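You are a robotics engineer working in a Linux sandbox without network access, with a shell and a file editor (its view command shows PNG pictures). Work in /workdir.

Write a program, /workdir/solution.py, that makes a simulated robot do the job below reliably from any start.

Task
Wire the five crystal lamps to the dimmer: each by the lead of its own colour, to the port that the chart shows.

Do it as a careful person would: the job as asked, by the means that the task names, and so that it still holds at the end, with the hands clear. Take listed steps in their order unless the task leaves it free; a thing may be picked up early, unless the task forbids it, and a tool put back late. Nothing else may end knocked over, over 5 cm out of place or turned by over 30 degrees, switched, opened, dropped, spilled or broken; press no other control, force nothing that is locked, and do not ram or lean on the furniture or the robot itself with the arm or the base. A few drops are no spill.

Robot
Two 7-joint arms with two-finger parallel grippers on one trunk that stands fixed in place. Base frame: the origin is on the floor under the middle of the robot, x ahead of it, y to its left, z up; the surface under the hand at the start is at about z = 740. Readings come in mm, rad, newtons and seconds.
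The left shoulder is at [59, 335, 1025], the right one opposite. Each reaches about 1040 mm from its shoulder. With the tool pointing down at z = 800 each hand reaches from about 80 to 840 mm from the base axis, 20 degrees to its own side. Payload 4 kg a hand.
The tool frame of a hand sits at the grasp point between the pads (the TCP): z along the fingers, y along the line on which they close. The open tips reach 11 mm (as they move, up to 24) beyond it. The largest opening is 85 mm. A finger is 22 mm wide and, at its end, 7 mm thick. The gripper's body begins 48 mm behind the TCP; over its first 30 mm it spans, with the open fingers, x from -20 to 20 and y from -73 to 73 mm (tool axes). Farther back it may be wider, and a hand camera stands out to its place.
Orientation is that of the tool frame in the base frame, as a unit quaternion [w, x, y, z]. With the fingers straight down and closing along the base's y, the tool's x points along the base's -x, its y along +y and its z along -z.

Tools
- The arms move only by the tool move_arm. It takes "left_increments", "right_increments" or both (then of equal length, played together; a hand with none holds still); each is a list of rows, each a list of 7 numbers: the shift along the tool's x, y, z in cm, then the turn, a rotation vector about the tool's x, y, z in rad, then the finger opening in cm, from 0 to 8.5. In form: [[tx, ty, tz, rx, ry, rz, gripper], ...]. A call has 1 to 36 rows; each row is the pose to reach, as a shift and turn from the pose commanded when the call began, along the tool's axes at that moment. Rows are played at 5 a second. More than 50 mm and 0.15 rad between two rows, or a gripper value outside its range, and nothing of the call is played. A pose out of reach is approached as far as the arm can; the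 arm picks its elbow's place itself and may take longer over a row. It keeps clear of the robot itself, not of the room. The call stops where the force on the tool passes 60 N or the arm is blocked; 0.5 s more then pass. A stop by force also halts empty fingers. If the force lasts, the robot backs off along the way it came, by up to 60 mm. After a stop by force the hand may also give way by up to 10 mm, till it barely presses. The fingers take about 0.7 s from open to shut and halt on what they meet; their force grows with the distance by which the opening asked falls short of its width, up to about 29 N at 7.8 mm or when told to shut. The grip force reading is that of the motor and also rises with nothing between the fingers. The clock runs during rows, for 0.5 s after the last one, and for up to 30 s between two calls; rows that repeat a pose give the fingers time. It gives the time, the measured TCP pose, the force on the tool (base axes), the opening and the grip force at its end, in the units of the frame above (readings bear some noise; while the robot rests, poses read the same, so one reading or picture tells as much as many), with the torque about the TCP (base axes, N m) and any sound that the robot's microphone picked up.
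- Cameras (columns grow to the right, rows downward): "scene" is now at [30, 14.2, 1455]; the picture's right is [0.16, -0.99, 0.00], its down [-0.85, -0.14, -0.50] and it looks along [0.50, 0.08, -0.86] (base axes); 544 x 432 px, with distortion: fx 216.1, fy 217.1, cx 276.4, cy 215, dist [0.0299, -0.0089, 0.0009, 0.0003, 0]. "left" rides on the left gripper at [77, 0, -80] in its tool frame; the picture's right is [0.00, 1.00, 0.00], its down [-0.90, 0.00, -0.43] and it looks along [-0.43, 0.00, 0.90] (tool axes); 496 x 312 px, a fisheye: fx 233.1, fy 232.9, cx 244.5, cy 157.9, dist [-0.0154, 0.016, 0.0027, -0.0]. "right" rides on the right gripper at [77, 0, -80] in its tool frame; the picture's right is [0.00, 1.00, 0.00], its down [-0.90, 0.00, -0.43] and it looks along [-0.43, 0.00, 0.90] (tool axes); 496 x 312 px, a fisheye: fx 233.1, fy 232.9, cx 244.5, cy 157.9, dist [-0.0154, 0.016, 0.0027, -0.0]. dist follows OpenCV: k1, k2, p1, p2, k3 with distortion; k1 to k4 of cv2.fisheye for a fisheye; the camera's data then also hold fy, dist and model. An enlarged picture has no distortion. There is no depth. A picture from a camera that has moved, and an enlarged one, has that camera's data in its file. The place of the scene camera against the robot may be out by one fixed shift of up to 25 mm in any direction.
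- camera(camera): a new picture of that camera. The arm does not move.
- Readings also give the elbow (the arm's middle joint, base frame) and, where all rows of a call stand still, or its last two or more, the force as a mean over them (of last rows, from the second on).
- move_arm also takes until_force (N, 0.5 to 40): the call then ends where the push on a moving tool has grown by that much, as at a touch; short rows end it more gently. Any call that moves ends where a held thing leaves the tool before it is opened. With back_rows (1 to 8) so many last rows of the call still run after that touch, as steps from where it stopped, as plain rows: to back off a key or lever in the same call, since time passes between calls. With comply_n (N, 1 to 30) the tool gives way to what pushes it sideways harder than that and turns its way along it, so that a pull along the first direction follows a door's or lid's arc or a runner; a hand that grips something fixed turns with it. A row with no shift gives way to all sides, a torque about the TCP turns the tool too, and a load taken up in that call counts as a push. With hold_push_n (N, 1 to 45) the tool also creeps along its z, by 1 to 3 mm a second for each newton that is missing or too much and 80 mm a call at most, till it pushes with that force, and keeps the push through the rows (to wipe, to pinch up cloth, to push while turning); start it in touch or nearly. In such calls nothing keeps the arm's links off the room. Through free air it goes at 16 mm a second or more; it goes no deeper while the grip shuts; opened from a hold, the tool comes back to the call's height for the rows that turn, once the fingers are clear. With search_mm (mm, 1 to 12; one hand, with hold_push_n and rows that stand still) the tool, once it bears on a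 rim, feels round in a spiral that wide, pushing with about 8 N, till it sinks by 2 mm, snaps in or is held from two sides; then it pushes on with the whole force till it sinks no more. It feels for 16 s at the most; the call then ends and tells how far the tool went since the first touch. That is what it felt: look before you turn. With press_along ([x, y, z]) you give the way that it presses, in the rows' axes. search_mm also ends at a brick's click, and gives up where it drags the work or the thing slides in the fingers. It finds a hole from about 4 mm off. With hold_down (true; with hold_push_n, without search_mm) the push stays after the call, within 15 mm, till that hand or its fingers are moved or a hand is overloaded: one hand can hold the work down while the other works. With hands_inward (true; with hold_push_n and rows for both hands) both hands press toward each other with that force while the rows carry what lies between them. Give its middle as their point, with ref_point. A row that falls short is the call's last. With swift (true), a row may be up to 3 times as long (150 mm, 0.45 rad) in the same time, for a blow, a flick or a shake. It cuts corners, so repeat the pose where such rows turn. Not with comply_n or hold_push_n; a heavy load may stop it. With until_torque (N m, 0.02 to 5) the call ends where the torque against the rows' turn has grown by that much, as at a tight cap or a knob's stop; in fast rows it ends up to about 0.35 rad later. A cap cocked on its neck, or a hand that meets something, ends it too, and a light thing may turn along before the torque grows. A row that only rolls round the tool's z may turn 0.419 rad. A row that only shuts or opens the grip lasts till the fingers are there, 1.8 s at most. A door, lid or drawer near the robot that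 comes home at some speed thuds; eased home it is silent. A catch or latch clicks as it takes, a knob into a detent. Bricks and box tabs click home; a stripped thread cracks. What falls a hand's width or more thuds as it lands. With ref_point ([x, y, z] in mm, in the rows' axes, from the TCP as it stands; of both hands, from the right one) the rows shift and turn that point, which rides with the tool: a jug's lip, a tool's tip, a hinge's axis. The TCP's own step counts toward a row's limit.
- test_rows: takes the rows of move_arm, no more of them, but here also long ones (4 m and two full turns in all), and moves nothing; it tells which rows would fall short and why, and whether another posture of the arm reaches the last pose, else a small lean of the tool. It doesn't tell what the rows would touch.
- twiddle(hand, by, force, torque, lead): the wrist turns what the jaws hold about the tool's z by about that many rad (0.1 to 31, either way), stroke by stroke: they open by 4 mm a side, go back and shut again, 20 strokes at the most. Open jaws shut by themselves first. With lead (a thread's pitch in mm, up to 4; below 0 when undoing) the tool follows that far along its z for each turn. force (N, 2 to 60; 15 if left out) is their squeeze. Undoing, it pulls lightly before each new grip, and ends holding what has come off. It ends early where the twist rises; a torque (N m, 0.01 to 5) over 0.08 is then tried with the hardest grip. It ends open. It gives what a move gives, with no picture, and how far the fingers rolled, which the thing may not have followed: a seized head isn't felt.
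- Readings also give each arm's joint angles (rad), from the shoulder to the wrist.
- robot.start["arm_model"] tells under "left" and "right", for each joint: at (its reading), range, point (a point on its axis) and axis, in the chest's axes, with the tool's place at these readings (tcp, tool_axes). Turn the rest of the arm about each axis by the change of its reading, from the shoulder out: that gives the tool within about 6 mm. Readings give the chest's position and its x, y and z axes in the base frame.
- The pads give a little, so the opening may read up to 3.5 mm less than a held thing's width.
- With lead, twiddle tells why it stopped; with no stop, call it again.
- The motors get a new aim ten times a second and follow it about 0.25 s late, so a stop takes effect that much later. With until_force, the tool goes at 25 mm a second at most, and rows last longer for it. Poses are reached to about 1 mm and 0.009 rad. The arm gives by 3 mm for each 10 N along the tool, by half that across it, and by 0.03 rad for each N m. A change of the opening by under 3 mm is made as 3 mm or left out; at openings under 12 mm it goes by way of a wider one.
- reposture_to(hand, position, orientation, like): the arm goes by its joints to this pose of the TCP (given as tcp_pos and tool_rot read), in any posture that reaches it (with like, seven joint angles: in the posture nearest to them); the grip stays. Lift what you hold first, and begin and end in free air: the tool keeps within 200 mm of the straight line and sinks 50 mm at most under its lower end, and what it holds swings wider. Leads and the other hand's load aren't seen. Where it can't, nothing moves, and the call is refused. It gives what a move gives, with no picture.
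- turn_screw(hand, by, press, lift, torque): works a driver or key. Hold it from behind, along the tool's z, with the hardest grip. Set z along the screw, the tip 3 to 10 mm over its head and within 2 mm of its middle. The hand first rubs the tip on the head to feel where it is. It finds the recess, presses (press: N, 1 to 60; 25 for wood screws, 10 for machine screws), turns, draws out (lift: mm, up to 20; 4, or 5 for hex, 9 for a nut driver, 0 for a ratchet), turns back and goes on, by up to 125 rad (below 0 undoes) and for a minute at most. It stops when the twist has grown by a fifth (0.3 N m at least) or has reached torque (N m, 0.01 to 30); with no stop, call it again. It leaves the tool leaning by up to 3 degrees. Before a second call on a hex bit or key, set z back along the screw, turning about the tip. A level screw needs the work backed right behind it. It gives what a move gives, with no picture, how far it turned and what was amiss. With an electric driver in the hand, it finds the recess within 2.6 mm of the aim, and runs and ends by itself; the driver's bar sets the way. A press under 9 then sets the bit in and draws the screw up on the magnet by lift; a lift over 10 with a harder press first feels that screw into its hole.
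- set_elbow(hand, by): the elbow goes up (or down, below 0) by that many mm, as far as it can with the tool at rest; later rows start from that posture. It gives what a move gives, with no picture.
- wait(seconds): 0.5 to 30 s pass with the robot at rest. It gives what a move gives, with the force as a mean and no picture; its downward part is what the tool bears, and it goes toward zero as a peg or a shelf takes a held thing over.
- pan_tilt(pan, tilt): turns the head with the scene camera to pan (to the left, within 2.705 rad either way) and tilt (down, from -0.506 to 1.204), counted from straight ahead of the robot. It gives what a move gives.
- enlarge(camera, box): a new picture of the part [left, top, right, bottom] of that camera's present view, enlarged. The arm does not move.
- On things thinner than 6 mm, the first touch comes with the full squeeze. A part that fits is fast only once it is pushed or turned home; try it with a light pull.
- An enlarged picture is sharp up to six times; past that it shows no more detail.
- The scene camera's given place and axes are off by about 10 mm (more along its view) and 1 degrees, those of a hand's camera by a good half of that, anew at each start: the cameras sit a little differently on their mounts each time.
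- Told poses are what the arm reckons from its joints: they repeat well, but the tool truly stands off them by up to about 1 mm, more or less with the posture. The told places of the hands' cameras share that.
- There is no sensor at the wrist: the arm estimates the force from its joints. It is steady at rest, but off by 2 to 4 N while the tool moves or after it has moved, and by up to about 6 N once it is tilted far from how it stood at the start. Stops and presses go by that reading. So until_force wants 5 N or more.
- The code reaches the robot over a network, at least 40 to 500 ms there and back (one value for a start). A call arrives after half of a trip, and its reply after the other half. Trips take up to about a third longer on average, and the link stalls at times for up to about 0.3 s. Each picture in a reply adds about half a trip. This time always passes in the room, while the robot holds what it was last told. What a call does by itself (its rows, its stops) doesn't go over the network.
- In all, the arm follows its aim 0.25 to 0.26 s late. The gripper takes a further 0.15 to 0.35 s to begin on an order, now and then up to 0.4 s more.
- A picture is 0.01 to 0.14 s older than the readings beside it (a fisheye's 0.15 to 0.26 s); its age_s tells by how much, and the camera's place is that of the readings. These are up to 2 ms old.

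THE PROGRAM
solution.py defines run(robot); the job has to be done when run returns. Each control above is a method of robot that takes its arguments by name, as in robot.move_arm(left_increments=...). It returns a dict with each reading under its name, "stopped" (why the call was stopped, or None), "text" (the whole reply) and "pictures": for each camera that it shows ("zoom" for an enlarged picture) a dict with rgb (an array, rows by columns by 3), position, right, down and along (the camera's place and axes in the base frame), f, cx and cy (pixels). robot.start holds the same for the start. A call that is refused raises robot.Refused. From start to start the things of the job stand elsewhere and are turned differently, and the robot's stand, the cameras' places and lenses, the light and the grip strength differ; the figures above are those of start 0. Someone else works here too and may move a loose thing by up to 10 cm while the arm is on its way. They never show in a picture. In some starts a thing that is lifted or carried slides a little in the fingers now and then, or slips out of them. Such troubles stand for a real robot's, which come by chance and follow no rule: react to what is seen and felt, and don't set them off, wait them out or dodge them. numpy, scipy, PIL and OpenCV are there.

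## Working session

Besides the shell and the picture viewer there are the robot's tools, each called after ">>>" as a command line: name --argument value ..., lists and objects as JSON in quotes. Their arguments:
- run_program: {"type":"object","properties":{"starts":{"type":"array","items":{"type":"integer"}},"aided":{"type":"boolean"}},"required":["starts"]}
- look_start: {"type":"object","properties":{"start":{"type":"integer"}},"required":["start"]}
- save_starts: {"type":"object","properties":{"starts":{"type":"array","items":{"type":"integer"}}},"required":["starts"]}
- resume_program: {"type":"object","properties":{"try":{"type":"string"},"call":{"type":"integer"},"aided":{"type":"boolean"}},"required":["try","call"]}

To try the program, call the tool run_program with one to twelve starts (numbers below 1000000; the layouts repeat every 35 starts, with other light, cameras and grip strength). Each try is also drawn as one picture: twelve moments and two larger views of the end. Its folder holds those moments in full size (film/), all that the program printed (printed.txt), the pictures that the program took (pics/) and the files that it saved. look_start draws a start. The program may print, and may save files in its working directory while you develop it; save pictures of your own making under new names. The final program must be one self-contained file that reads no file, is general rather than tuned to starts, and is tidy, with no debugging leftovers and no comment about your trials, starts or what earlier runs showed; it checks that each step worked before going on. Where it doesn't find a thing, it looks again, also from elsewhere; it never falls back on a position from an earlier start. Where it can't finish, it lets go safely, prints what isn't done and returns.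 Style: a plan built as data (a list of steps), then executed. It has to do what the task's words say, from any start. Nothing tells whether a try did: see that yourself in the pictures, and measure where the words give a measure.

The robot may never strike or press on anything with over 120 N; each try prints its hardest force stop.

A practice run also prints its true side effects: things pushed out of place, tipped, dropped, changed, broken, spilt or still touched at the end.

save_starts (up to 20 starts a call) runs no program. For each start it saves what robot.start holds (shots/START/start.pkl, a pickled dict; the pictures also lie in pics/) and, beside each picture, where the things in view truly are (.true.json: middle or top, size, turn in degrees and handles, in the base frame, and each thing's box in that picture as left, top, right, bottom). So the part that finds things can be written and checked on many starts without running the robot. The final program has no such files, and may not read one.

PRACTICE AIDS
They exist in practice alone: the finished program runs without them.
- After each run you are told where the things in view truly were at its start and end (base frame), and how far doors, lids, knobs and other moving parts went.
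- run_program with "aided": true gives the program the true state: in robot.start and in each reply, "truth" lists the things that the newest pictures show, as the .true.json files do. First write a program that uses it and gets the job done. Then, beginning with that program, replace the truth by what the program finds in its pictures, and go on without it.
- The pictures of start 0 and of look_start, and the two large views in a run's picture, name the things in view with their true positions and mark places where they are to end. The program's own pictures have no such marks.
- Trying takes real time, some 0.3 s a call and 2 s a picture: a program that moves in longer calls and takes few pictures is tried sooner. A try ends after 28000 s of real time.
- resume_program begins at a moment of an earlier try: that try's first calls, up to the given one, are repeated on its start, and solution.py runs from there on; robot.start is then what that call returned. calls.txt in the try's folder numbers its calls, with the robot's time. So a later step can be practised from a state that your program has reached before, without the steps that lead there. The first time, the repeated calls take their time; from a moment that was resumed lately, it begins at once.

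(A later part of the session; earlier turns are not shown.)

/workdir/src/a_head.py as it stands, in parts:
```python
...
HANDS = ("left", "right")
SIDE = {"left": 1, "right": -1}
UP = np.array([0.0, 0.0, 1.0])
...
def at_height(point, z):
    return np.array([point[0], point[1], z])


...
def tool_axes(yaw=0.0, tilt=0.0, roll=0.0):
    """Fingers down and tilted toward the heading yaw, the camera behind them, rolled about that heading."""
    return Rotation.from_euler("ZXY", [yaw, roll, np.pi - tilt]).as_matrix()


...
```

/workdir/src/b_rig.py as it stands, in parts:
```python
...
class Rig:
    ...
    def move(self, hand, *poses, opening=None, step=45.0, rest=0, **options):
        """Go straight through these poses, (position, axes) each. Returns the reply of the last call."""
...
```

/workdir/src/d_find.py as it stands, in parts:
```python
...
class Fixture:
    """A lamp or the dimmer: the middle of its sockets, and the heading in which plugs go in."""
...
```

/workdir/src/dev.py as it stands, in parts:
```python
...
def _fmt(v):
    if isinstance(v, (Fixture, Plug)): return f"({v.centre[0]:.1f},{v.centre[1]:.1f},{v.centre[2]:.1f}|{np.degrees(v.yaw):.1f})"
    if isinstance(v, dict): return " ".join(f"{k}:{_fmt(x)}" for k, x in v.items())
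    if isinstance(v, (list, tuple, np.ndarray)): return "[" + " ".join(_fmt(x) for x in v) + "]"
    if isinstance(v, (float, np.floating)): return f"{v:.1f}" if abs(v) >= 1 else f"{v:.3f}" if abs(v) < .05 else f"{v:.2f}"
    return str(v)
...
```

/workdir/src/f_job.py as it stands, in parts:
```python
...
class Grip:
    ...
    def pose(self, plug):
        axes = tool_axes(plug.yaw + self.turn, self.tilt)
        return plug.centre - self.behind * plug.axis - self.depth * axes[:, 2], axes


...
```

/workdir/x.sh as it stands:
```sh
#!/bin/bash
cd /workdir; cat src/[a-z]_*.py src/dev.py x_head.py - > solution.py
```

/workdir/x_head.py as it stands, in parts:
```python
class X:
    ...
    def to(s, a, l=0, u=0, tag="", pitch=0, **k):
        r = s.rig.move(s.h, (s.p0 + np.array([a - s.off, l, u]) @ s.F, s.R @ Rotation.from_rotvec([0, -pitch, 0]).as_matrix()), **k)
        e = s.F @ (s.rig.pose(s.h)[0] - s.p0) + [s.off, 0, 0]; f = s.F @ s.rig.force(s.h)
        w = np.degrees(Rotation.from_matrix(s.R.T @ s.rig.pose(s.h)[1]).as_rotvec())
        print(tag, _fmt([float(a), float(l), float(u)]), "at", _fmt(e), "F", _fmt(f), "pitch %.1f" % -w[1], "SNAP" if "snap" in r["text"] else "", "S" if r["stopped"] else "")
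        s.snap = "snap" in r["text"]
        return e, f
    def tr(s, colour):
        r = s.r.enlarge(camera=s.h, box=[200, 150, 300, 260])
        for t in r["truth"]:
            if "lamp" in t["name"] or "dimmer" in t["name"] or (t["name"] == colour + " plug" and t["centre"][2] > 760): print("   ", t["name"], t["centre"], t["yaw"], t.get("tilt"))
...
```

```bash
cd /workdir && sed -n '56,62p' runs/011_start0/calls.txt | tr '\n' ';'; ./x.sh <<'E'
def run(robot):
    x = X(robot, "left"); rig = x.rig; other = "right"; d = Fixture(np.array([606.2, 38.7, 770]), -.138, True)
    rig.shoulder = {h: np.array([59, 335 * SIDE[h], 1025.]) for h in HANDS}
    print(rig.pose("left")[0])
    def mv(*p, **k):
        r = rig.move(other, *p, **k); e = rig.pose(other)[0] - p[-1][0]
        print(_fmt(e), r["right_elbow"], [l[:330] for l in r["text"].split("\n") if not l.startswith(("left_", "right_", "chest", "head", "time"))]); rig.aim[other] = rig.pose(other)
    top = d.centre + np.array([72, 45 * SIDE[other], 38 + 24]) @ d.frame; axes = tool_axes(-0.8 * SIDE[other])
    mv((at_height(top, 1010) + [-40, 60 * SIDE[other], 0], axes), opening=0)
    mv((top + 80 * UP, axes))
    mv((top + 10 * UP, axes))
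    robot.camera(camera="scene")
E
```

```text
56 66.8 s enlarge;57 67.8 s move_arm;58 72.8 s move_arm;59 73.6 s move_arm;60 74.4 s move_arm;61 75.6 s move_arm;62 76.3 s move_arm;
```

>>> resume_program --try "011_start0" --call 57

```text
start 0: the program ran to its end; ended at 75 s after 4 calls; force stops 0; side effects: orange lead b is still touched; picture: runs/014_start0/film.png
truly, at the start (base frame, mm): orange lead middle [346.0, 239.0, 743.0]; orange plug middle [484.0, 248.0, 747.0], turned -111.0 degrees; orange plug middle [459.0, 140.0, 747.0], turned -109.0 degrees; white lead middle [374.0, -249.0, 743.0]; white plug middle [519.0, -234.0, 747.0], turned -108.0 degrees; white plug middle [483.0, -345.0, 747.0], turned -108.0 degrees; purple lead middle [319.0, -78.0, 742.0]; purple plug middle [429.0, 16.0, 747.0], turned -74.0 degrees; purple plug middle [462.0, -87.0, 747.0], turned -74.0 degrees; blue lead middle [398.0, 357.0, 744.0]; blue plug middle [539.0, 410.0, 747.0], turned -91.0 degrees; blue plug middle [522.0, 296.0, 747.0], turned -90.0 degrees; green lead middle [408.0, -81.0, 743.0]; green plug middle [530.0, -2.0, 747.0], turned -81.0 degrees; green plug middle [548.0, -117.0, 747.0], turned -81.0 degrees; selenite lamp middle [659.0, 248.0, 840.0], turned -85.0 degrees
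truly, at the end (base frame, mm): orange lead middle [409.0, 182.0, 757.0]; orange plug middle [497.0, 265.0, 747.0], turned -108.0 degrees; orange plug middle [564.0, 80.0, 800.0], turned -98.0 degrees; white lead middle [374.0, -249.0, 743.0]; white plug middle [519.0, -234.0, 747.0], turned -108.0 degrees; white plug middle [483.0, -345.0, 747.0], turned -108.0 degrees; purple lead middle [319.0, -78.0, 742.0]; purple plug middle [429.0, 16.0, 747.0], turned -74.0 degrees; purple plug middle [462.0, -87.0, 747.0], turned -74.0 degrees; blue lead middle [401.0, 342.0, 744.0]; blue plug middle [539.0, 410.0, 747.0], turned -90.0 degrees; blue plug middle [527.0, 298.0, 747.0], turned -86.0 degrees; green lead middle [408.0, -81.0, 743.0]; green plug middle [530.0, -2.0, 747.0], turned -81.0 degrees; green plug middle [548.0, -117.0, 747.0], turned -81.0 degrees; lamp dimmer middle [660.0, 31.0, 774.0], turned -98.0 degrees
[557.5  80.6 819.2]
[-1.7 0.38 -1.1] [454.3, -289.0, 1166.9] ["right joints allow a turn about the tool's z of: [6.109, 0.0]"]
[-35.5 -49.9 80.6] [458.0, -276.9, 1151.0] ['right hand out of reach, approached as far as the arm can: row 1 (row 1: joint 6, 7 at its end (1 is at the shoulder); short by 21.0 mm and 0.0 rad)', "right joints allow a turn about the tool's z of: [6.109, 0.0]"]
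[-6.7 -10.7 26.8] [467.0, -260.0, 1104.9] ['right hand out of reach, approached as far as the arm can: row 4 (row 4: joint 7 at its end (1 is at the shoulder); short by 31.0 mm and 0.017 rad)', "right joints allow a turn about the tool's z of: [6.109, 0.0]"]
```

```bash
cd /workdir && ./x.sh <<'E'
def run(robot):
    x = X(robot, "right")
    x.to(-46, -.2, -.3, rest=1); x.to(-40, -.2, -.3, rest=1)
    x.to(9.5, -.2, -.3, step=50)
    x.tr("purple")
E
```

```text
(no output)
```

>>> resume_program --try "008_start2" --call 120 --aided true

```text
start 2: the program ran to its end; ended at 192 s after 4 calls; force stops 0; side effects: purple lead b is still touched; picture: runs/015_start2/film.png
truly, at the start (base frame, mm): orange lead middle [448.0, 101.0, 745.0]; orange plug middle [560.0, 195.0, 747.0], turned -75.0 degrees; orange plug middle [593.0, 83.0, 747.0], turned -75.0 degrees; white lead middle [365.0, -216.0, 742.0]; white plug middle [452.0, -100.0, 747.0], turned -60.0 degrees; white plug middle [509.0, -200.0, 747.0], turned -60.0 degrees; purple lead middle [379.0, 17.0, 744.0]; purple plug middle [506.0, 90.0, 747.0], turned -81.0 degrees; purple plug middle [517.0, -24.0, 747.0], turned -83.0 degrees; blue lead middle [477.0, 424.0, 743.0]; blue plug middle [588.0, 518.0, 747.0], turned -73.0 degrees; blue plug middle [621.0, 407.0, 747.0], turned -73.0 degrees; green lead middle [440.0, 125.0, 743.0]; green plug middle [583.0, 152.0, 747.0], turned -103.0 degrees; green plug middle [557.0, 39.0, 747.0], turned -103.0 degrees; agate lamp middle [724.0, -210.0, 822.0], turned -90.0 degrees
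truly, at the end (base frame, mm): orange lead middle [448.0, 101.0, 744.0]; orange plug middle [560.0, 195.0, 747.0], turned -75.0 degrees; orange plug middle [593.0, 83.0, 747.0], turned -74.0 degrees; white lead middle [365.0, -216.0, 742.0]; white plug middle [452.0, -100.0, 747.0], turned -60.0 degrees; white plug middle [509.0, -200.0, 747.0], turned -60.0 degrees; purple lead middle [532.0, 10.0, 751.0]; purple plug middle [638.0, 150.0, 770.0], turned -76.0 degrees; purple plug middle [668.0, -107.0, 767.0], turned -91.0 degrees; blue lead middle [477.0, 424.0, 743.0]; blue plug middle [588.0, 518.0, 747.0], turned -73.0 degrees; blue plug middle [621.0, 407.0, 747.0], turned -73.0 degrees; green lead middle [440.0, 125.0, 743.0]; green plug middle [583.0, 152.0, 747.0], turned -103.0 degrees; green plug middle [557.0, 39.0, 747.0], turned -103.0 degrees; amethyst lamp middle [753.0, -109.0, 827.0], turned -91.0 degrees
 [-46.0 -0.20 -0.30] at [-46.6 -0.67 0.20] F [-1.4 -0.83 -1.0] pitch -0.0  
 [-40.0 -0.20 -0.30] at [-40.4 -0.65 0.000] F [-0.19 -0.70 0.50] pitch -0.1  
 [9.5 -0.20 -0.30] at [-1.8 0.026 -2.2] F [-19.8 -2.9 3.6] pitch -1.5  
    purple plug [638.0, 150.0, 770.0] -76.0 91
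    purple plug [668.0, -107.0, 767.0] -91.0 97
    amethyst lamp [753.0, -109.0, 827.0] -91.0 0
```

```bash
cd /workdir && ls && cat build.sh x.sh && wc -l src/* && cat src/a_head.py src/b_rig.py
```

```text
base.py
build.sh
cal1.py
e1.py
e2.py
e3.py
e4.py
e5.py
ld.py
mont.py
pics
runs
shots
solution.py
src
start0
t1.py
t2.py
v
x.sh
x_head.py
#!/bin/bash
cd /workdir
if [ "$1" = final ]; then cat src/[a-z]_*.py | grep -v '#dev' | sed 's/Job(_hook(robot))/Job(robot)/' > solution.py; else cat src/[a-z]_*.py src/dev.py > solution.py; fi
python3 -c "import ast;ast.parse(open('solution.py').read())" && wc -l solution.py
#!/bin/bash
cd /workdir; cat src/[a-z]_*.py src/dev.py x_head.py - > solution.py
  130 src/a_head.py
  101 src/b_rig.py
  105 src/c_maps.py
  184 src/d_find.py
   39 src/dev.py
   96 src/e_measure.py
  371 src/f_job.py
 1026 total
"""Wire five crystal lamps to a dimmer, each by the lead of its colour, to the port on the chart.

The head camera reads the chart and keeps track of the leads. The hand cameras, calibrated on the
dimmer's ports, measure sockets and plugs. Lengths are in mm, angles in rad, in the base frame.
"""
from dataclasses import dataclass, field, replace
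from itertools import product

import cv2
import numpy as np
from scipy import ndimage
from scipy.optimize import least_squares, linear_sum_assignment, minimize
from scipy.spatial.transform import Rotation

HANDS = ("left", "right")
SIDE = {"left": 1, "right": -1}
UP = np.array([0.0, 0.0, 1.0])
WRIST, REACH = 310.0, 712.0
TILT = 0.26

# The things of the job.
TABLE = 740.0
SOCKET_Z = TABLE + 30.0
PORTS = (1, 2, 3, 4, 5)
PORT_PITCH = 36.0
PLUG_RADIUS = 7.0
PLUG_Z = TABLE + PLUG_RADIUS
BODY, PIN, CONE = 31.0, 9.0, 10.0
SEATED = 16.0
COLOURS = ("purple", "orange", "blue", "white", "green")
HUES = {"purple": (0.45, 0.89), "orange": (0.72, -0.69), "blue": (-0.62, 0.78), "green": (-0.68, -0.73)}


class Trouble(Exception):
    """A step did not come off; it may be tried again after a fresh look."""


# ---------------------------------------------------------------------------------- geometry

def heading(yaw):
    return np.array([np.cos(yaw), np.sin(yaw), 0.0])


def leftward(yaw):
    return np.array([-np.sin(yaw), np.cos(yaw), 0.0])


def wrap(angle):
    return (angle + np.pi) % (2 * np.pi) - np.pi


def at_height(point, z):
    return np.array([point[0], point[1], z])


def flat_distance(a, b):
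    return float(np.hypot(a[0] - b[0], a[1] - b[1]))


def tool_axes(yaw=0.0, tilt=0.0, roll=0.0):
    """Fingers down and tilted toward the heading yaw, the camera behind them, rolled about that heading."""
    return Rotation.from_euler("ZXY", [yaw, roll, np.pi - tilt]).as_matrix()


def shifted(pose, shift):
    return pose[0] + shift, pose[1]


def between(start, poses, step):
    """Poses at short, even steps on the straight way from start through these poses."""
    path, (position, axes) = [], start
    for goal, goal_axes in poses:
        turn = Rotation.from_matrix(axes.T @ goal_axes).as_rotvec()
        count = int(max(1, np.ceil(np.linalg.norm(goal - position) / step), np.ceil(np.linalg.norm(turn) / 0.13)))
        for share in np.arange(1, count + 1) / count:
            path.append((position + share * (goal - position), axes @ Rotation.from_rotvec(share * turn).as_matrix()))
        position, axes = path[-1]
    return path


def sample(image, uv):
    """Bilinear values of a one-channel image at pixel places (..., 2); zero outside."""
    return ndimage.map_coordinates(image, [uv[..., 1], uv[..., 0]], order=1, cval=0.0)


class Shot:
    """A picture without distortion. `fix` corrects the told camera pose: a shift and a turn, in its axes."""

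    def __init__(self, picture, fix):
        self.rgb = np.asarray(picture["rgb"])
        self.f = float(picture["f"])
        self.centre = np.array([picture["cx"], picture["cy"]], float)
        self.told = told_pose(picture)
        self.correct(fix)

    def correct(self, fix):
        self.position, self.axes = corrected(self.told, fix)
        return self

    def project(self, points):
        v = (np.asarray(points, float) - self.position) @ self.axes
        return v[..., :2] / np.maximum(v[..., 2:], 1.0) * self.f + self.centre

    def hit(self, uv, z):
        """Where the rays through these pixels meet the level z."""
        xy = (np.asarray(uv, float) - self.centre) / self.f
        ray = np.concatenate([xy, np.ones_like(xy[..., :1])], -1) @ self.axes.T
        return self.position + ray * (z - self.position[2]) / ray[..., 2:]

    def scale(self, point):
        """Pixels for each mm at this point."""
        return self.f / float((point - self.position) @ self.axes[:, 2])

    def warp(self, points):
        """The picture's colours at a grid of points, and which of these it shows."""
        uv = self.project(points).astype(np.float32)
        height, width = self.rgb.shape[:2]
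        shown = (uv > 1).all(-1) & (uv[..., 0] < width - 2) & (uv[..., 1] < height - 2)
        return cv2.remap(self.rgb, uv, None, cv2.INTER_LINEAR, borderMode=cv2.BORDER_REPLICATE), shown


def told_pose(picture):
    axes = np.array([picture["right"], picture["down"], picture["along"]], float).T
    return np.array(picture["position"], float), axes


def corrected(pose, fix):
    position, axes = pose
    return position + axes @ fix[:3], axes @ Rotation.from_rotvec(fix[3:]).as_matrix()


# ---------------------------------------------------------------------------------- the robot

class Rig:
    """Moves to poses in the base frame, and aimed pictures."""

    def __init__(self, robot):
        self.robot = robot
        self.reading = robot.start
        self.lens = robot.start["pictures"]
        self.aim = {hand: self.pose(hand) for hand in HANDS}
        self.opening = {hand: self.width(hand) for hand in HANDS}
        self.fix = {camera: np.zeros(6) for camera in HANDS + ("scene",)}
        self.head = told_pose(self.lens["scene"])
        self.mount, self.shoulder = {}, {}
        chest = np.array(robot.start["chest position"])
        for hand in HANDS:
            (tcp, tool), (position, axes) = self.pose(hand), told_pose(self.lens[hand])
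            self.mount[hand] = tool.T @ (position - tcp), tool.T @ axes
            self.shoulder[hand] = chest + robot.start["arm_model"][hand]["point"][1]

    def pose(self, hand):
        w, x, y, z = self.reading[hand + "_tool_rot"]
        return np.array(self.reading[hand + "_tcp_pos"], float), Rotation.from_quat([x, y, z, w]).as_matrix()

    def width(self, hand):
        return self.reading[hand + "_gripper_width"]

    def force(self, hand):
        return np.array(self.reading[hand + "_force"], float)

    def overreach(self, hand, position, axes):
        """By how much the wrist would lie beyond the arm's comfortable reach."""
        return float(np.linalg.norm(position - WRIST * axes[:, 2] - self.shoulder[hand])) - REACH

    def within_reach(self, hand, position, axes):
        """This position, drawn in toward the shoulder as far as needed."""
        position = np.array(position, float)
        while self.overreach(hand, position, axes) > 0:
            inward = at_height(self.shoulder[hand] - position, 0.0)
            position += 5 * inward / np.linalg.norm(inward)
        return position

    def move(self, hand, *poses, opening=None, step=45.0, rest=0, **options):
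        """Go straight through these poses, (position, axes) each. Returns the reply of the last call."""
        if opening is not None:
            self.opening[hand] = opening
        path = between(self.aim[hand], poses or [self.aim[hand]], step)
        path += path[-1:] * rest
        while path:
            part, path = path[:30], path[30:]
            origin, frame = self.aim[hand]
            grip = float(np.clip(self.opening[hand], 0, 85)) / 10
            rows = [[*(frame.T @ (p - origin) / 10).tolist(),
                     *Rotation.from_matrix(frame.T @ r).as_rotvec().tolist(), grip] for p, r in part]
            self.reading = self.robot.move_arm(**{hand + "_increments": rows}, **options)
            self.aim[hand] = self.pose(hand) if self.reading["stopped"] else part[-1]
            if self.reading["stopped"]:
                break
        return self.reading

    def travel(self, hand, *poses, **options):
        """A move through free air, which has to arrive."""
        for _ in range(3):
            reply = self.move(hand, *poses, **options)
            if reply["stopped"]:
                raise Trouble(f"the {hand} hand was stopped: {reply['stopped']}")
            (position, axes), (goal, goal_axes) = self.pose(hand), self.aim[hand]
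            if (np.linalg.norm(position - goal) < 1.6
                    and Rotation.from_matrix(axes.T @ goal_axes).magnitude() < 0.02):
                return
            self.aim[hand], poses = (position, axes), [(goal, goal_axes)]
        raise Trouble(f"the {hand} hand fell short of its pose")

    def turn_head(self, pan, tilt):
        self.reading = self.robot.pan_tilt(pan=float(pan), tilt=float(tilt))
        self.head = told_pose(self.robot.camera(camera="scene")["pictures"]["scene"])

    def look(self, camera, points):
        """An enlarged picture that takes in these points."""
        pose, lens = self.head, self.lens[camera]
        if camera != "scene":
            (tcp, tool), (offset, axes) = self.pose(camera), self.mount[camera]
            pose = tcp + tool @ offset, tool @ axes
        position, axes = corrected(pose, self.fix[camera])
        v = (np.asarray(points, float) - position) @ axes
        radius = np.maximum(np.hypot(v[:, 0], v[:, 1]), 1e-6)
        spread = radius / v[:, 2] if camera == "scene" else np.arctan2(radius, v[:, 2])
        uv = v[:, :2] * (lens["f"] * spread / radius)[:, None] + [lens["cx"], lens["cy"]]
        size = np.array(lens["rgb"].shape[1::-1])
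        low = np.clip(np.floor(uv.min(0)), 0, size - 40)
        high = np.clip(np.ceil(uv.max(0)), low + 40, size)
        reply = self.robot.enlarge(camera=camera, box=[int(n) for n in (*low, *high)])
        return Shot(reply["pictures"]["zoom"], self.fix[camera])


def block(centre, yaw, along, across, height=(0.0, 0.0)):
    """The corners of a box, given by its spans ahead of, left of and above a point."""
    return np.array([centre + a * heading(yaw) + b * leftward(yaw) + c * UP
                     for a, b, c in product(along, across, height)])
```

```bash
cd /workdir && cat src/c_maps.py src/d_find.py
```

```text
# ---------------------------------------------------------------------------------- maps and colours

class Map:
    """What pictures show of a plane: rows run along `first`, columns along `second`, `cell` mm apart."""

    def __init__(self, shots, centre, first, second, rows, columns, cell=1.0):
        self.shots, self.cell = shots, cell
        self.origin = centre + rows[0] * first + columns[0] * second
        self.basis = np.array([second, first])
        size = [int((span[1] - span[0]) / cell) + 1 for span in (columns, rows)]
        self.points = self.world(np.stack(np.meshgrid(np.arange(size[0]), np.arange(size[1])), -1))
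        self.rgb, self.shown = colours_at(shots, self.points)

    @classmethod
    def level(cls, shots, centre, along, across, yaw=0.0, cell=1.0):
        return cls(shots, centre, heading(yaw), leftward(yaw), along, across, cell)

    def world(self, uv):
        return self.origin + self.cell * np.asarray(uv, float) @ self.basis

    def pixel(self, points):
        """Where these points appear on the map, as seen from the camera."""
        eye, normal = self.shots[0].position, np.cross(*self.basis)
        rays, depth = np.asarray(points, float) - eye, (self.origin - eye) @ normal
        stretch = 1 / np.maximum(rays @ normal / depth, 0.05)
        return (eye + rays * stretch[..., None] - self.origin) @ self.basis.T / self.cell

    def at(self, layer, points):
        return sample(layer.astype(np.float32), self.pixel(points))

    def covered(self, corners):
        """Where a convex thing with these corners appears."""
        mask = np.zeros(self.shown.shape, np.uint8)
        cv2.fillConvexPoly(mask, cv2.convexHull(np.round(self.pixel(corners)).astype(np.int32)), 1)
        return mask > 0


def colours_at(shots, points):
    """Colours at a grid of points from the first picture that shows each, matched in exposure."""
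    rgb, shown = shots[0].warp(points)
    rgb = rgb.astype(np.float32)
    for shot in shots[1:]:
        other, also = shot.warp(points)
        both = shown & also
        gain = np.median((rgb[both] + 1) / (other[both] + 1.0), 0) if both.sum() > 200 else 1.0
        rgb[also & ~shown] = other[also & ~shown] * gain
        shown = shown | also
    return rgb, shown


def disc(diameter):
    size = int(round(diameter)) | 1
    return cv2.getStructuringElement(cv2.MORPH_ELLIPSE, (size, size))


def morph(image, operation, diameter):
    if image.dtype == bool:
        return cv2.morphologyEx(image.astype(np.uint8), operation, disc(diameter)) > 0
    return cv2.morphologyEx(image, operation, disc(diameter))


def ramp(value, low, high):
    return np.clip((value - low) / (high - low), 0.0, 1.0).astype(np.float32)


def circle(radius, count):
    angles = np.arange(count) * 2 * np.pi / count
    return radius * np.stack([np.cos(angles), np.sin(angles)], -1)


def around(image, offsets):
    """The image's values at each of these offsets from every pixel."""
    size = image.shape[::-1]
    return np.array([cv2.warpAffine(image, np.array([[1, 0, -du], [0, 1, -dv]], np.float32), size,
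                                    borderMode=cv2.BORDER_REPLICATE) for du, dv in offsets])


class Tones:
    """Log brightness and log colour ratios of an image that has `scale` pixels for each mm."""

    def __init__(self, rgb, scale=1.0):
        log = np.log(cv2.GaussianBlur(rgb.astype(np.float32), (0, 0), 0.6) + 10)
        self.scale = scale
        self.light = log.mean(-1)
        self.chroma = np.dstack([log[..., 0] - log[..., 1], log[..., 2] - log[..., 1]])
        pale = (np.abs(self.chroma).max(-1) < 0.45) & (self.light > np.log(55))
        pale = pale if pale.sum() > 50 else np.ones_like(pale)
        greenish = pale & (self.chroma[..., 0] <= np.percentile(self.chroma[pale][:, 0], 60))
        self.table_light = float(np.median(self.light[greenish]))
        self.chroma -= np.median(self.chroma[greenish], 0)
        self.strength = np.linalg.norm(self.chroma, axis=-1)

    def likeness(self, colour):
        """From 0 to 1: how much each pixel looks like a lead of this colour on the table."""
        if colour == "white":
            size = int(20 * self.scale) | 1
            ground = cv2.morphologyEx(np.maximum(self.light, self.table_light - 0.5), cv2.MORPH_OPEN,
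                                      np.ones((size, size), np.uint8))
            raised = self.light - np.maximum(ground, self.table_light - 0.3)
            return (ramp(raised + self.chroma[..., 0], 0.12, 0.30) * ramp(self.strength, 0.45, 0.30)
                    * ramp(self.chroma[..., 0], 0.02, 0.07))
        along = self.chroma @ np.array(HUES[colour], np.float32)
        return ramp(along, 0.16, 0.44) * ramp(along / np.maximum(self.strength, 1e-3), 0.74, 0.86)


# ---------------------------------------------------------------------------------- finding things

@dataclass
class Fixture:
    """A lamp or the dimmer: the middle of its sockets, and the heading in which plugs go in."""
    centre: np.ndarray
    yaw: float
    is_dimmer: bool = False

    @property
    def frame(self):
        return np.array([heading(self.yaw), leftward(self.yaw), UP])

    def socket(self, port=3):
        return self.centre + (3 - port) * PORT_PITCH * leftward(self.yaw)

    def boxes(self):
        """Spans ahead of, left of and above its centre that enclose it."""
        if self.is_dimmer:
            return [((0, 110), (-100, 100), (-30, 38))]
        return [((0, 130), (-39, 39), (-30, 26)), ((40, 130), (-45, 45), (26, 172))]

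    def distance(self, points):
        local = (points - self.centre) @ self.frame.T
        return np.min([np.linalg.norm(local - np.clip(local, *np.array(box).T), axis=-1)
                       for box in self.boxes()], 0)


@dataclass
class Plug:
    """A plug: the middle of its body, and the unit vector from there to its pin."""
    centre: np.ndarray
    axis: np.ndarray

    @property
    def yaw(self):
        return float(np.arctan2(self.axis[1], self.axis[0]))

    @property
    def tip(self):
        return self.centre + (BODY / 2 + PIN) * self.axis


def find_dimmer(shots):
    """The dimmer in the head camera's pictures: a dark box, placed by its front foot."""
    view = Map.level(shots, np.array([0.0, 0.0, TABLE]), (300, 1100), (-600, 600), cell=2.0)
    tones = Tones(view.rgb)
    dark = (tones.light < tones.table_light - 0.55) & (tones.strength < 0.4) & view.shown
    dark = morph(morph(dark, cv2.MORPH_CLOSE, 6), cv2.MORPH_OPEN, 22)
    best = None
    for contour in cv2.findContours(dark.astype(np.uint8), cv2.RETR_EXTERNAL, cv2.CHAIN_APPROX_NONE)[0]:
        corners = view.world(cv2.boxPoints(cv2.minAreaRect(contour)))
        a, b = min(zip(corners, np.roll(corners, 1, 0)), key=lambda edge: edge[0][0] + edge[1][0])
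        area = cv2.contourArea(contour) * view.cell ** 2
        misfit = abs(np.linalg.norm(a - b) / 215 - 1) + abs(area / 37000 - 1)
        if misfit < 0.7 and (best is None or misfit < best[0]):
            left = (a - b) * np.sign(a[1] - b[1])
            best = misfit, Fixture(at_height((a + b) / 2, SOCKET_Z), float(np.arctan2(-left[0], left[1])), True)


def refine_dimmer(shots, dimmer):
    """The dimmer placed by its row of rings and the ends of its foot, near a rough estimate."""
    view = Map.level(shots, dimmer.centre, (-70, 60), (-170, 170), dimmer.yaw, cell=0.5)
    tones = Tones(view.rgb)
    ring = np.sort(around(tones.light, circle(9.0, 8)), 0)[:5].mean(0)
    ringness = np.maximum(ring - np.maximum(tones.light, around(tones.light, circle(19.0, 12)).max(0)), -0.1)
    dark = ramp(tones.table_light - tones.light, 0.4, 0.8)
    ahead, left, turn = np.array(list(product(range(-18, 19), range(-40, 41), np.arange(-0.16, 0.17, 0.016)))).T
    centres = dimmer.centre + np.outer(ahead, heading(dimmer.yaw)) + np.outer(left, leftward(dimmer.yaw))
    lefts = np.stack([-np.sin(dimmer.yaw + turn), np.cos(dimmer.yaw + turn), 0 * turn], -1)
    scores = sum(view.at(ringness, centres + k * PORT_PITCH * lefts) for k in range(-2, 3))
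    for offset, weight in ((-112, -0.3), (-92, 0.3), (92, 0.3), (112, -0.3)):
        scores += weight * view.at(dark, centres + offset * lefts - 25 * UP)
    best = int(np.argmax(scores))
    return Fixture(centres[best], dimmer.yaw + turn[best], True)


def find_lamps(shots, dimmer, colours=COLOURS):
    """Lamps by colour in the head camera's pictures: a dark hole in grey stone, under a crystal."""
    view = Map.level(shots, dimmer.centre, (-190, 190), (-680, 680))
    tones = Tones(view.rgb)
    stone = around(tones.light, circle(8.0, 12))
    depth = stone.min(0) - cv2.GaussianBlur(tones.light, (0, 0), 1.0) - 0.5 * stone.std(0)
    plain = cv2.blur(tones.strength, (21, 21)) < 0.33
    depth[~(plain & morph(view.shown, cv2.MORPH_ERODE, 20)) | (stone.min(0) < tones.table_light - 0.6)] = 0
    depth[dimmer.distance(view.points) < 12] = 0
    peaks = np.argwhere((depth > 0.22) & (depth == morph(depth, cv2.MORPH_DILATE, 41)))
    if len(peaks) < len(colours):
        return {}
    lamps = [Fixture(hole, face_heading(shots, hole, np.arange(-0.8, 0.8, 0.02))) for hole in view.world(peaks[:, ::-1])]
    crystal = np.array([[[72.0, y, z] for y in range(-36, 37, 2)] for z in range(44, 90, 2)])
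    table = Tones(view.rgb[view.shown][None, ::7])
    scores = np.zeros((len(colours), len(lamps)))
    for k, lamp in enumerate(lamps):
        rgb, shown = colours_at(shots, lamp.centre + crystal @ lamp.frame)
        log = np.log(rgb + 10)
        chroma = np.dstack([log[..., 0] - log[..., 1], log[..., 2] - log[..., 1]])
        strength = np.linalg.norm(chroma, axis=-1)
        for i, colour in enumerate(colours):
            if colour == "white":
                like = (strength < 0.3) & (log.mean(-1) > table.table_light - 0.1)
                share = 0.5 * (like & shown).mean() - (strength > 0.4).mean()
            else:
                share = ((chroma @ HUES[colour] > np.maximum(0.35, 0.8 * strength)) & shown).mean()
            scores[i, k] = min(share, 0.4) + 0.5 * depth[tuple(peaks[k])] if share > 0.1 else -1.0
    return {colours[i]: lamps[k] for i, k in zip(*linear_sum_assignment(-scores)) if scores[i, k] > 0}


def face_heading(shots, hole, yaws):
    """Of these headings, the one at which the foot and top edges of a lamp's face run level."""
    heights = np.concatenate([np.arange(-36, -23, 0.5), np.arange(16, 33, 0.5)])
    scores = []
    for yaw in yaws:
        face = hole + heights[:, None, None] * UP + np.arange(-31, 32)[:, None] * leftward(yaw)
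        above, below = (np.log(colours_at(shots, face + rise * UP)[0] + 10) for rise in (0.8, -0.8))
        step = np.sort(above - below, 1)[:, 14:-14].mean(1)
        contrast = np.linalg.norm(step, axis=-1) + 2 * step.std(-1)
        scores.append(contrast[heights < 0].max() + contrast[heights > 0].max())
    return float(yaws[np.argmax(ndimage.gaussian_filter1d(scores, 0.025 / (yaws[1] - yaws[0])))])


def read_chart(shot):
    """The port of each colour: the chart has one bar for each, with port 1 at the top."""
    tones = Tones(shot.rgb)
    unit = shot.f / 950
    bars = {}
    for colour in HUES:
        mask = tones.likeness(colour) > 0.5
        thin = (mask & ~morph(morph(mask, cv2.MORPH_OPEN, 17 * unit), cv2.MORPH_DILATE, 5)).astype(np.uint8)
        long = cv2.morphologyEx(thin, cv2.MORPH_OPEN, np.ones((max(2, int(3 * unit)), int(24 * unit)), np.uint8))
        count, _, stats, centres = cv2.connectedComponentsWithStats(long)
        bars[colour] = [(centres[k], stats[k]) for k in range(1, count) if stats[k, 2] > 45 * unit]
    for choice in product(*bars.values()):
        middles = np.array([centre for centre, _ in choice])
        gaps = np.diff(np.sort(middles[:, 1]))
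        steps = np.round(gaps / max(np.median(gaps), 1.0) - 0.1).clip(1)
        pitch = gaps.sum() / steps.sum()
        if (np.ptp(middles[:, 0]) > 50 * unit or steps.sum() > 4 or not 25 * unit < pitch < 70 * unit
                or np.abs(gaps / steps / pitch - 1).max() > 0.25):
            continue
        order = np.argsort(middles[:, 1])
        ports = 1 + np.concatenate([[0], np.cumsum(steps)])
        if steps.sum() == 3:
            # The white bar is the first or the last: a dark number plate above tells which.
            top, stats = choice[order[0]]
            plate = np.array([stats[0] - 0.5 * pitch, top[1] - 1.05 * pitch]) + circle(0.3 * pitch, 16)
            ports += np.median(sample(tones.light, plate)) < tones.table_light - 0.5
        chart = {list(HUES)[k]: int(port) for k, port in zip(order, ports)}
        chart["white"] = 15 - sum(chart.values())
        return chart
    return None


def spot_plugs(view, like):
    """Plugs on a level map with this likeness to their colour: (score, Plug), the clearest first."""
    cell = view.cell
    thick = cv2.blur(like, (int(9 / cell),) * 2) > 0.62
    slim = cv2.blur(like, (int(45 / cell),) * 2) < 0.5
    stride = int(round(1.5 / cell))
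    seeds = stride * np.argwhere((morph(thick, cv2.MORPH_DILATE, 9 / cell) & slim)[::stride, ::stride])[:, ::-1]
    if not len(seeds):
        return []
    parts = [(1.0, like, product(range(-13, 14, 3), (-4.5, 0, 4.5))),
             (-1.0, like, product(range(-12, 13, 6), (-12, 12))),
             (-0.5, like, product((19, 22, 26), (-4, 4))),
             (-0.3, like, product((-21, -26), (-7, 7))),
             (0.5, morph(like, cv2.MORPH_DILATE, 3 / cell), product((-19, -23, -27, -31, -35), (0,)))]
    parts = [(weight, layer, np.array(list(points), float)) for weight, layer, points in parts]
    yaws = np.arange(48) * np.pi / 24
    scores = np.zeros((len(yaws), len(seeds)))
    for k, yaw in enumerate(yaws):
        turn = np.array([heading(yaw), leftward(yaw)]) @ view.basis.T / cell
        for weight, layer, points in parts:
            scores[k] += weight * sample(layer, seeds[:, None] + points @ turn).mean(1)
    found = []
    while scores.max() > 0.8:
        k, i = np.unravel_index(np.argmax(scores), scores.shape)
        found.append((float(scores[k, i]), Plug(view.world(seeds[i]), heading(yaws[k]))))
        along = np.abs((view.world(seeds) - found[-1][1].centre) @ np.array([heading(yaws[k]), leftward(yaws[k])]).T)
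        scores[:, (along[:, 0] < 30) & (along[:, 1] < 11)] = 0
    return found
```

```bash
cd /workdir && cat src/e_measure.py
```

```text
# ---------------------------------------------------------------------------------- measuring at close range

def socket_marks(shot, fixture):
    """Pixel centres of round marks like this fixture's sockets: pale rings on the dimmer, a dark hole on a lamp."""
    scale = shot.scale(fixture.centre)
    diameter, sign = (12.5, 1) if fixture.is_dimmer else (7.0, -1)
    grey = sign * cv2.GaussianBlur(shot.rgb.mean(-1).astype(np.float32), (0, 0), max(0.6, 0.2 * scale))
    window = np.ones((int(0.8 * diameter * scale) | 1,) * 2, np.uint8)
    high, low = cv2.dilate(grey, window), cv2.erode(grey, window)
    mask = ((2 * grey > high + low) & (high - low > 18)).astype(np.uint8)
    contours, links = cv2.findContours(mask, cv2.RETR_CCOMP, cv2.CHAIN_APPROX_NONE)
    marks = []
    for k, contour in enumerate(contours):
        child, parent = links[0, k, 2:]
        if parent >= 0 or len(contour) < 20:
            continue
        middle, sizes, _ = cv2.fitEllipse(contour)
        area = cv2.contourArea(contour)
        hollow = child >= 0 and cv2.contourArea(contours[child]) > 0.15 * area
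        size = (max(sizes) + 1) / shot.scale(shot.hit(middle, SOCKET_Z))
        if (hollow == fixture.is_dimmer and abs(area - np.pi / 4 * np.prod(sizes)) < 0.04 * area
                and min(sizes) > 0.3 * max(sizes) and 0.75 < size / diameter < 1.3):
            marks.append(middle)
    return np.array(marks).reshape(-1, 2)


def match_ports(shot, marks, dimmer, within):
    """(port, pixel) for each mark that lies near a port."""
    pairs = []
    for mark in marks:
        gaps = [flat_distance(shot.hit(mark, SOCKET_Z), dimmer.socket(port)) for port in PORTS]
        if min(gaps) < within:
            pairs.append((PORTS[int(np.argmin(gaps))], mark))
    return pairs


def dimmer_from_row(shot, marks):
    """The dimmer, if five of these marks stand in an even row."""
    points = shot.hit(marks, SOCKET_Z)
    for first, last in product(points, points):
        across = first - last
        if across[1] > 0 and abs(np.linalg.norm(across) / (4 * PORT_PITCH) - 1) < 0.15:
            if all(np.linalg.norm(points - last - across * k / 4, axis=1).min() < 4 for k in (1, 2, 3)):
                return Fixture((first + last) / 2, float(np.arctan2(-across[0], across[1])), True)
    return None


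def fit_hand_camera(sightings, dimmer):
    """The camera's fix and the dimmer that agree with all (shot, port, pixel), and the misfit in mm."""
    def placed(x):
        return Fixture(dimmer.centre + [x[6], x[7], 0], dimmer.yaw + x[8], True)

    def errors(x):
        return np.concatenate([(shot.correct(x[:6]).project(placed(x).socket(port)) - pixel) / shot.scale(dimmer.centre)
                               for shot, port, pixel in sightings])

    x = least_squares(lambda x: np.concatenate([errors(x) / 0.25, x[:3] / 7, x[3:6] / 0.012]), np.zeros(9),
                      loss="soft_l1", f_scale=2.0, x_scale=[1, 1, 1, 0.01, 0.01, 0.01, 1, 1, 0.01]).x
    return x[:6], placed(x), float(np.median(np.abs(errors(x))))


def fit_head_camera(shot, pixels, points):
    """The fix with which the head camera sees these points at these pixels."""
    def errors(fix):
        miss = shot.correct(fix).project(points) - pixels
        return np.concatenate([miss.ravel(), fix[:3] / 18, fix[3:] / 0.018])

    return least_squares(errors, np.zeros(6), loss="soft_l1", f_scale=2.0, x_scale=[1, 1, 1, 0.002, 0.002, 0.002]).x


def silhouette(shot, plug, margin=0.0):
    """How much of each pixel the plug's body and cone cover."""
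    across = np.cross(UP, plug.axis)
    across /= np.linalg.norm(across)
    rim = circle(1.0, 24) @ np.array([across, np.cross(plug.axis, across)])
    mask = np.zeros(shot.rgb.shape[:2], np.uint8)
    for ends in (((BODY / 2, 6.9), (-BODY / 2, 6.9)), ((-BODY / 2, 4.5), (-BODY / 2 - CONE, 3.0))):
        uv = shot.project(np.concatenate([plug.centre + along * plug.axis + (radius + margin) * rim
                                          for along, radius in ends]))
        cv2.fillConvexPoly(mask, cv2.convexHull(np.round(16 * uv).astype(np.int32)), 255, cv2.LINE_AA, 4)
    return mask / np.float32(255)


def fit_plug(shot, like, plug):
    """A plug that lies on the table, fitted to its outline; and the share of that outline which it fills."""
    evidence = cv2.GaussianBlur(like, (0, 0), 0.6 * shot.scale(plug.centre)) - 0.5

    def placed(x):
        return Plug(plug.centre + [x[0], x[1], 0], heading(plug.yaw + x[2] / 20))

    best = minimize(lambda x: -(evidence * silhouette(shot, placed(x))).sum(), np.zeros(3), method="Nelder-Mead",
                    options={"initial_simplex": np.vstack([np.zeros(3), 2 * np.eye(3)]), "xatol": 0.05, "fatol": 5}).x
    mask = silhouette(shot, placed(best))
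    return placed(best), float((like * mask).sum() / max(mask.sum(), 1.0))
```

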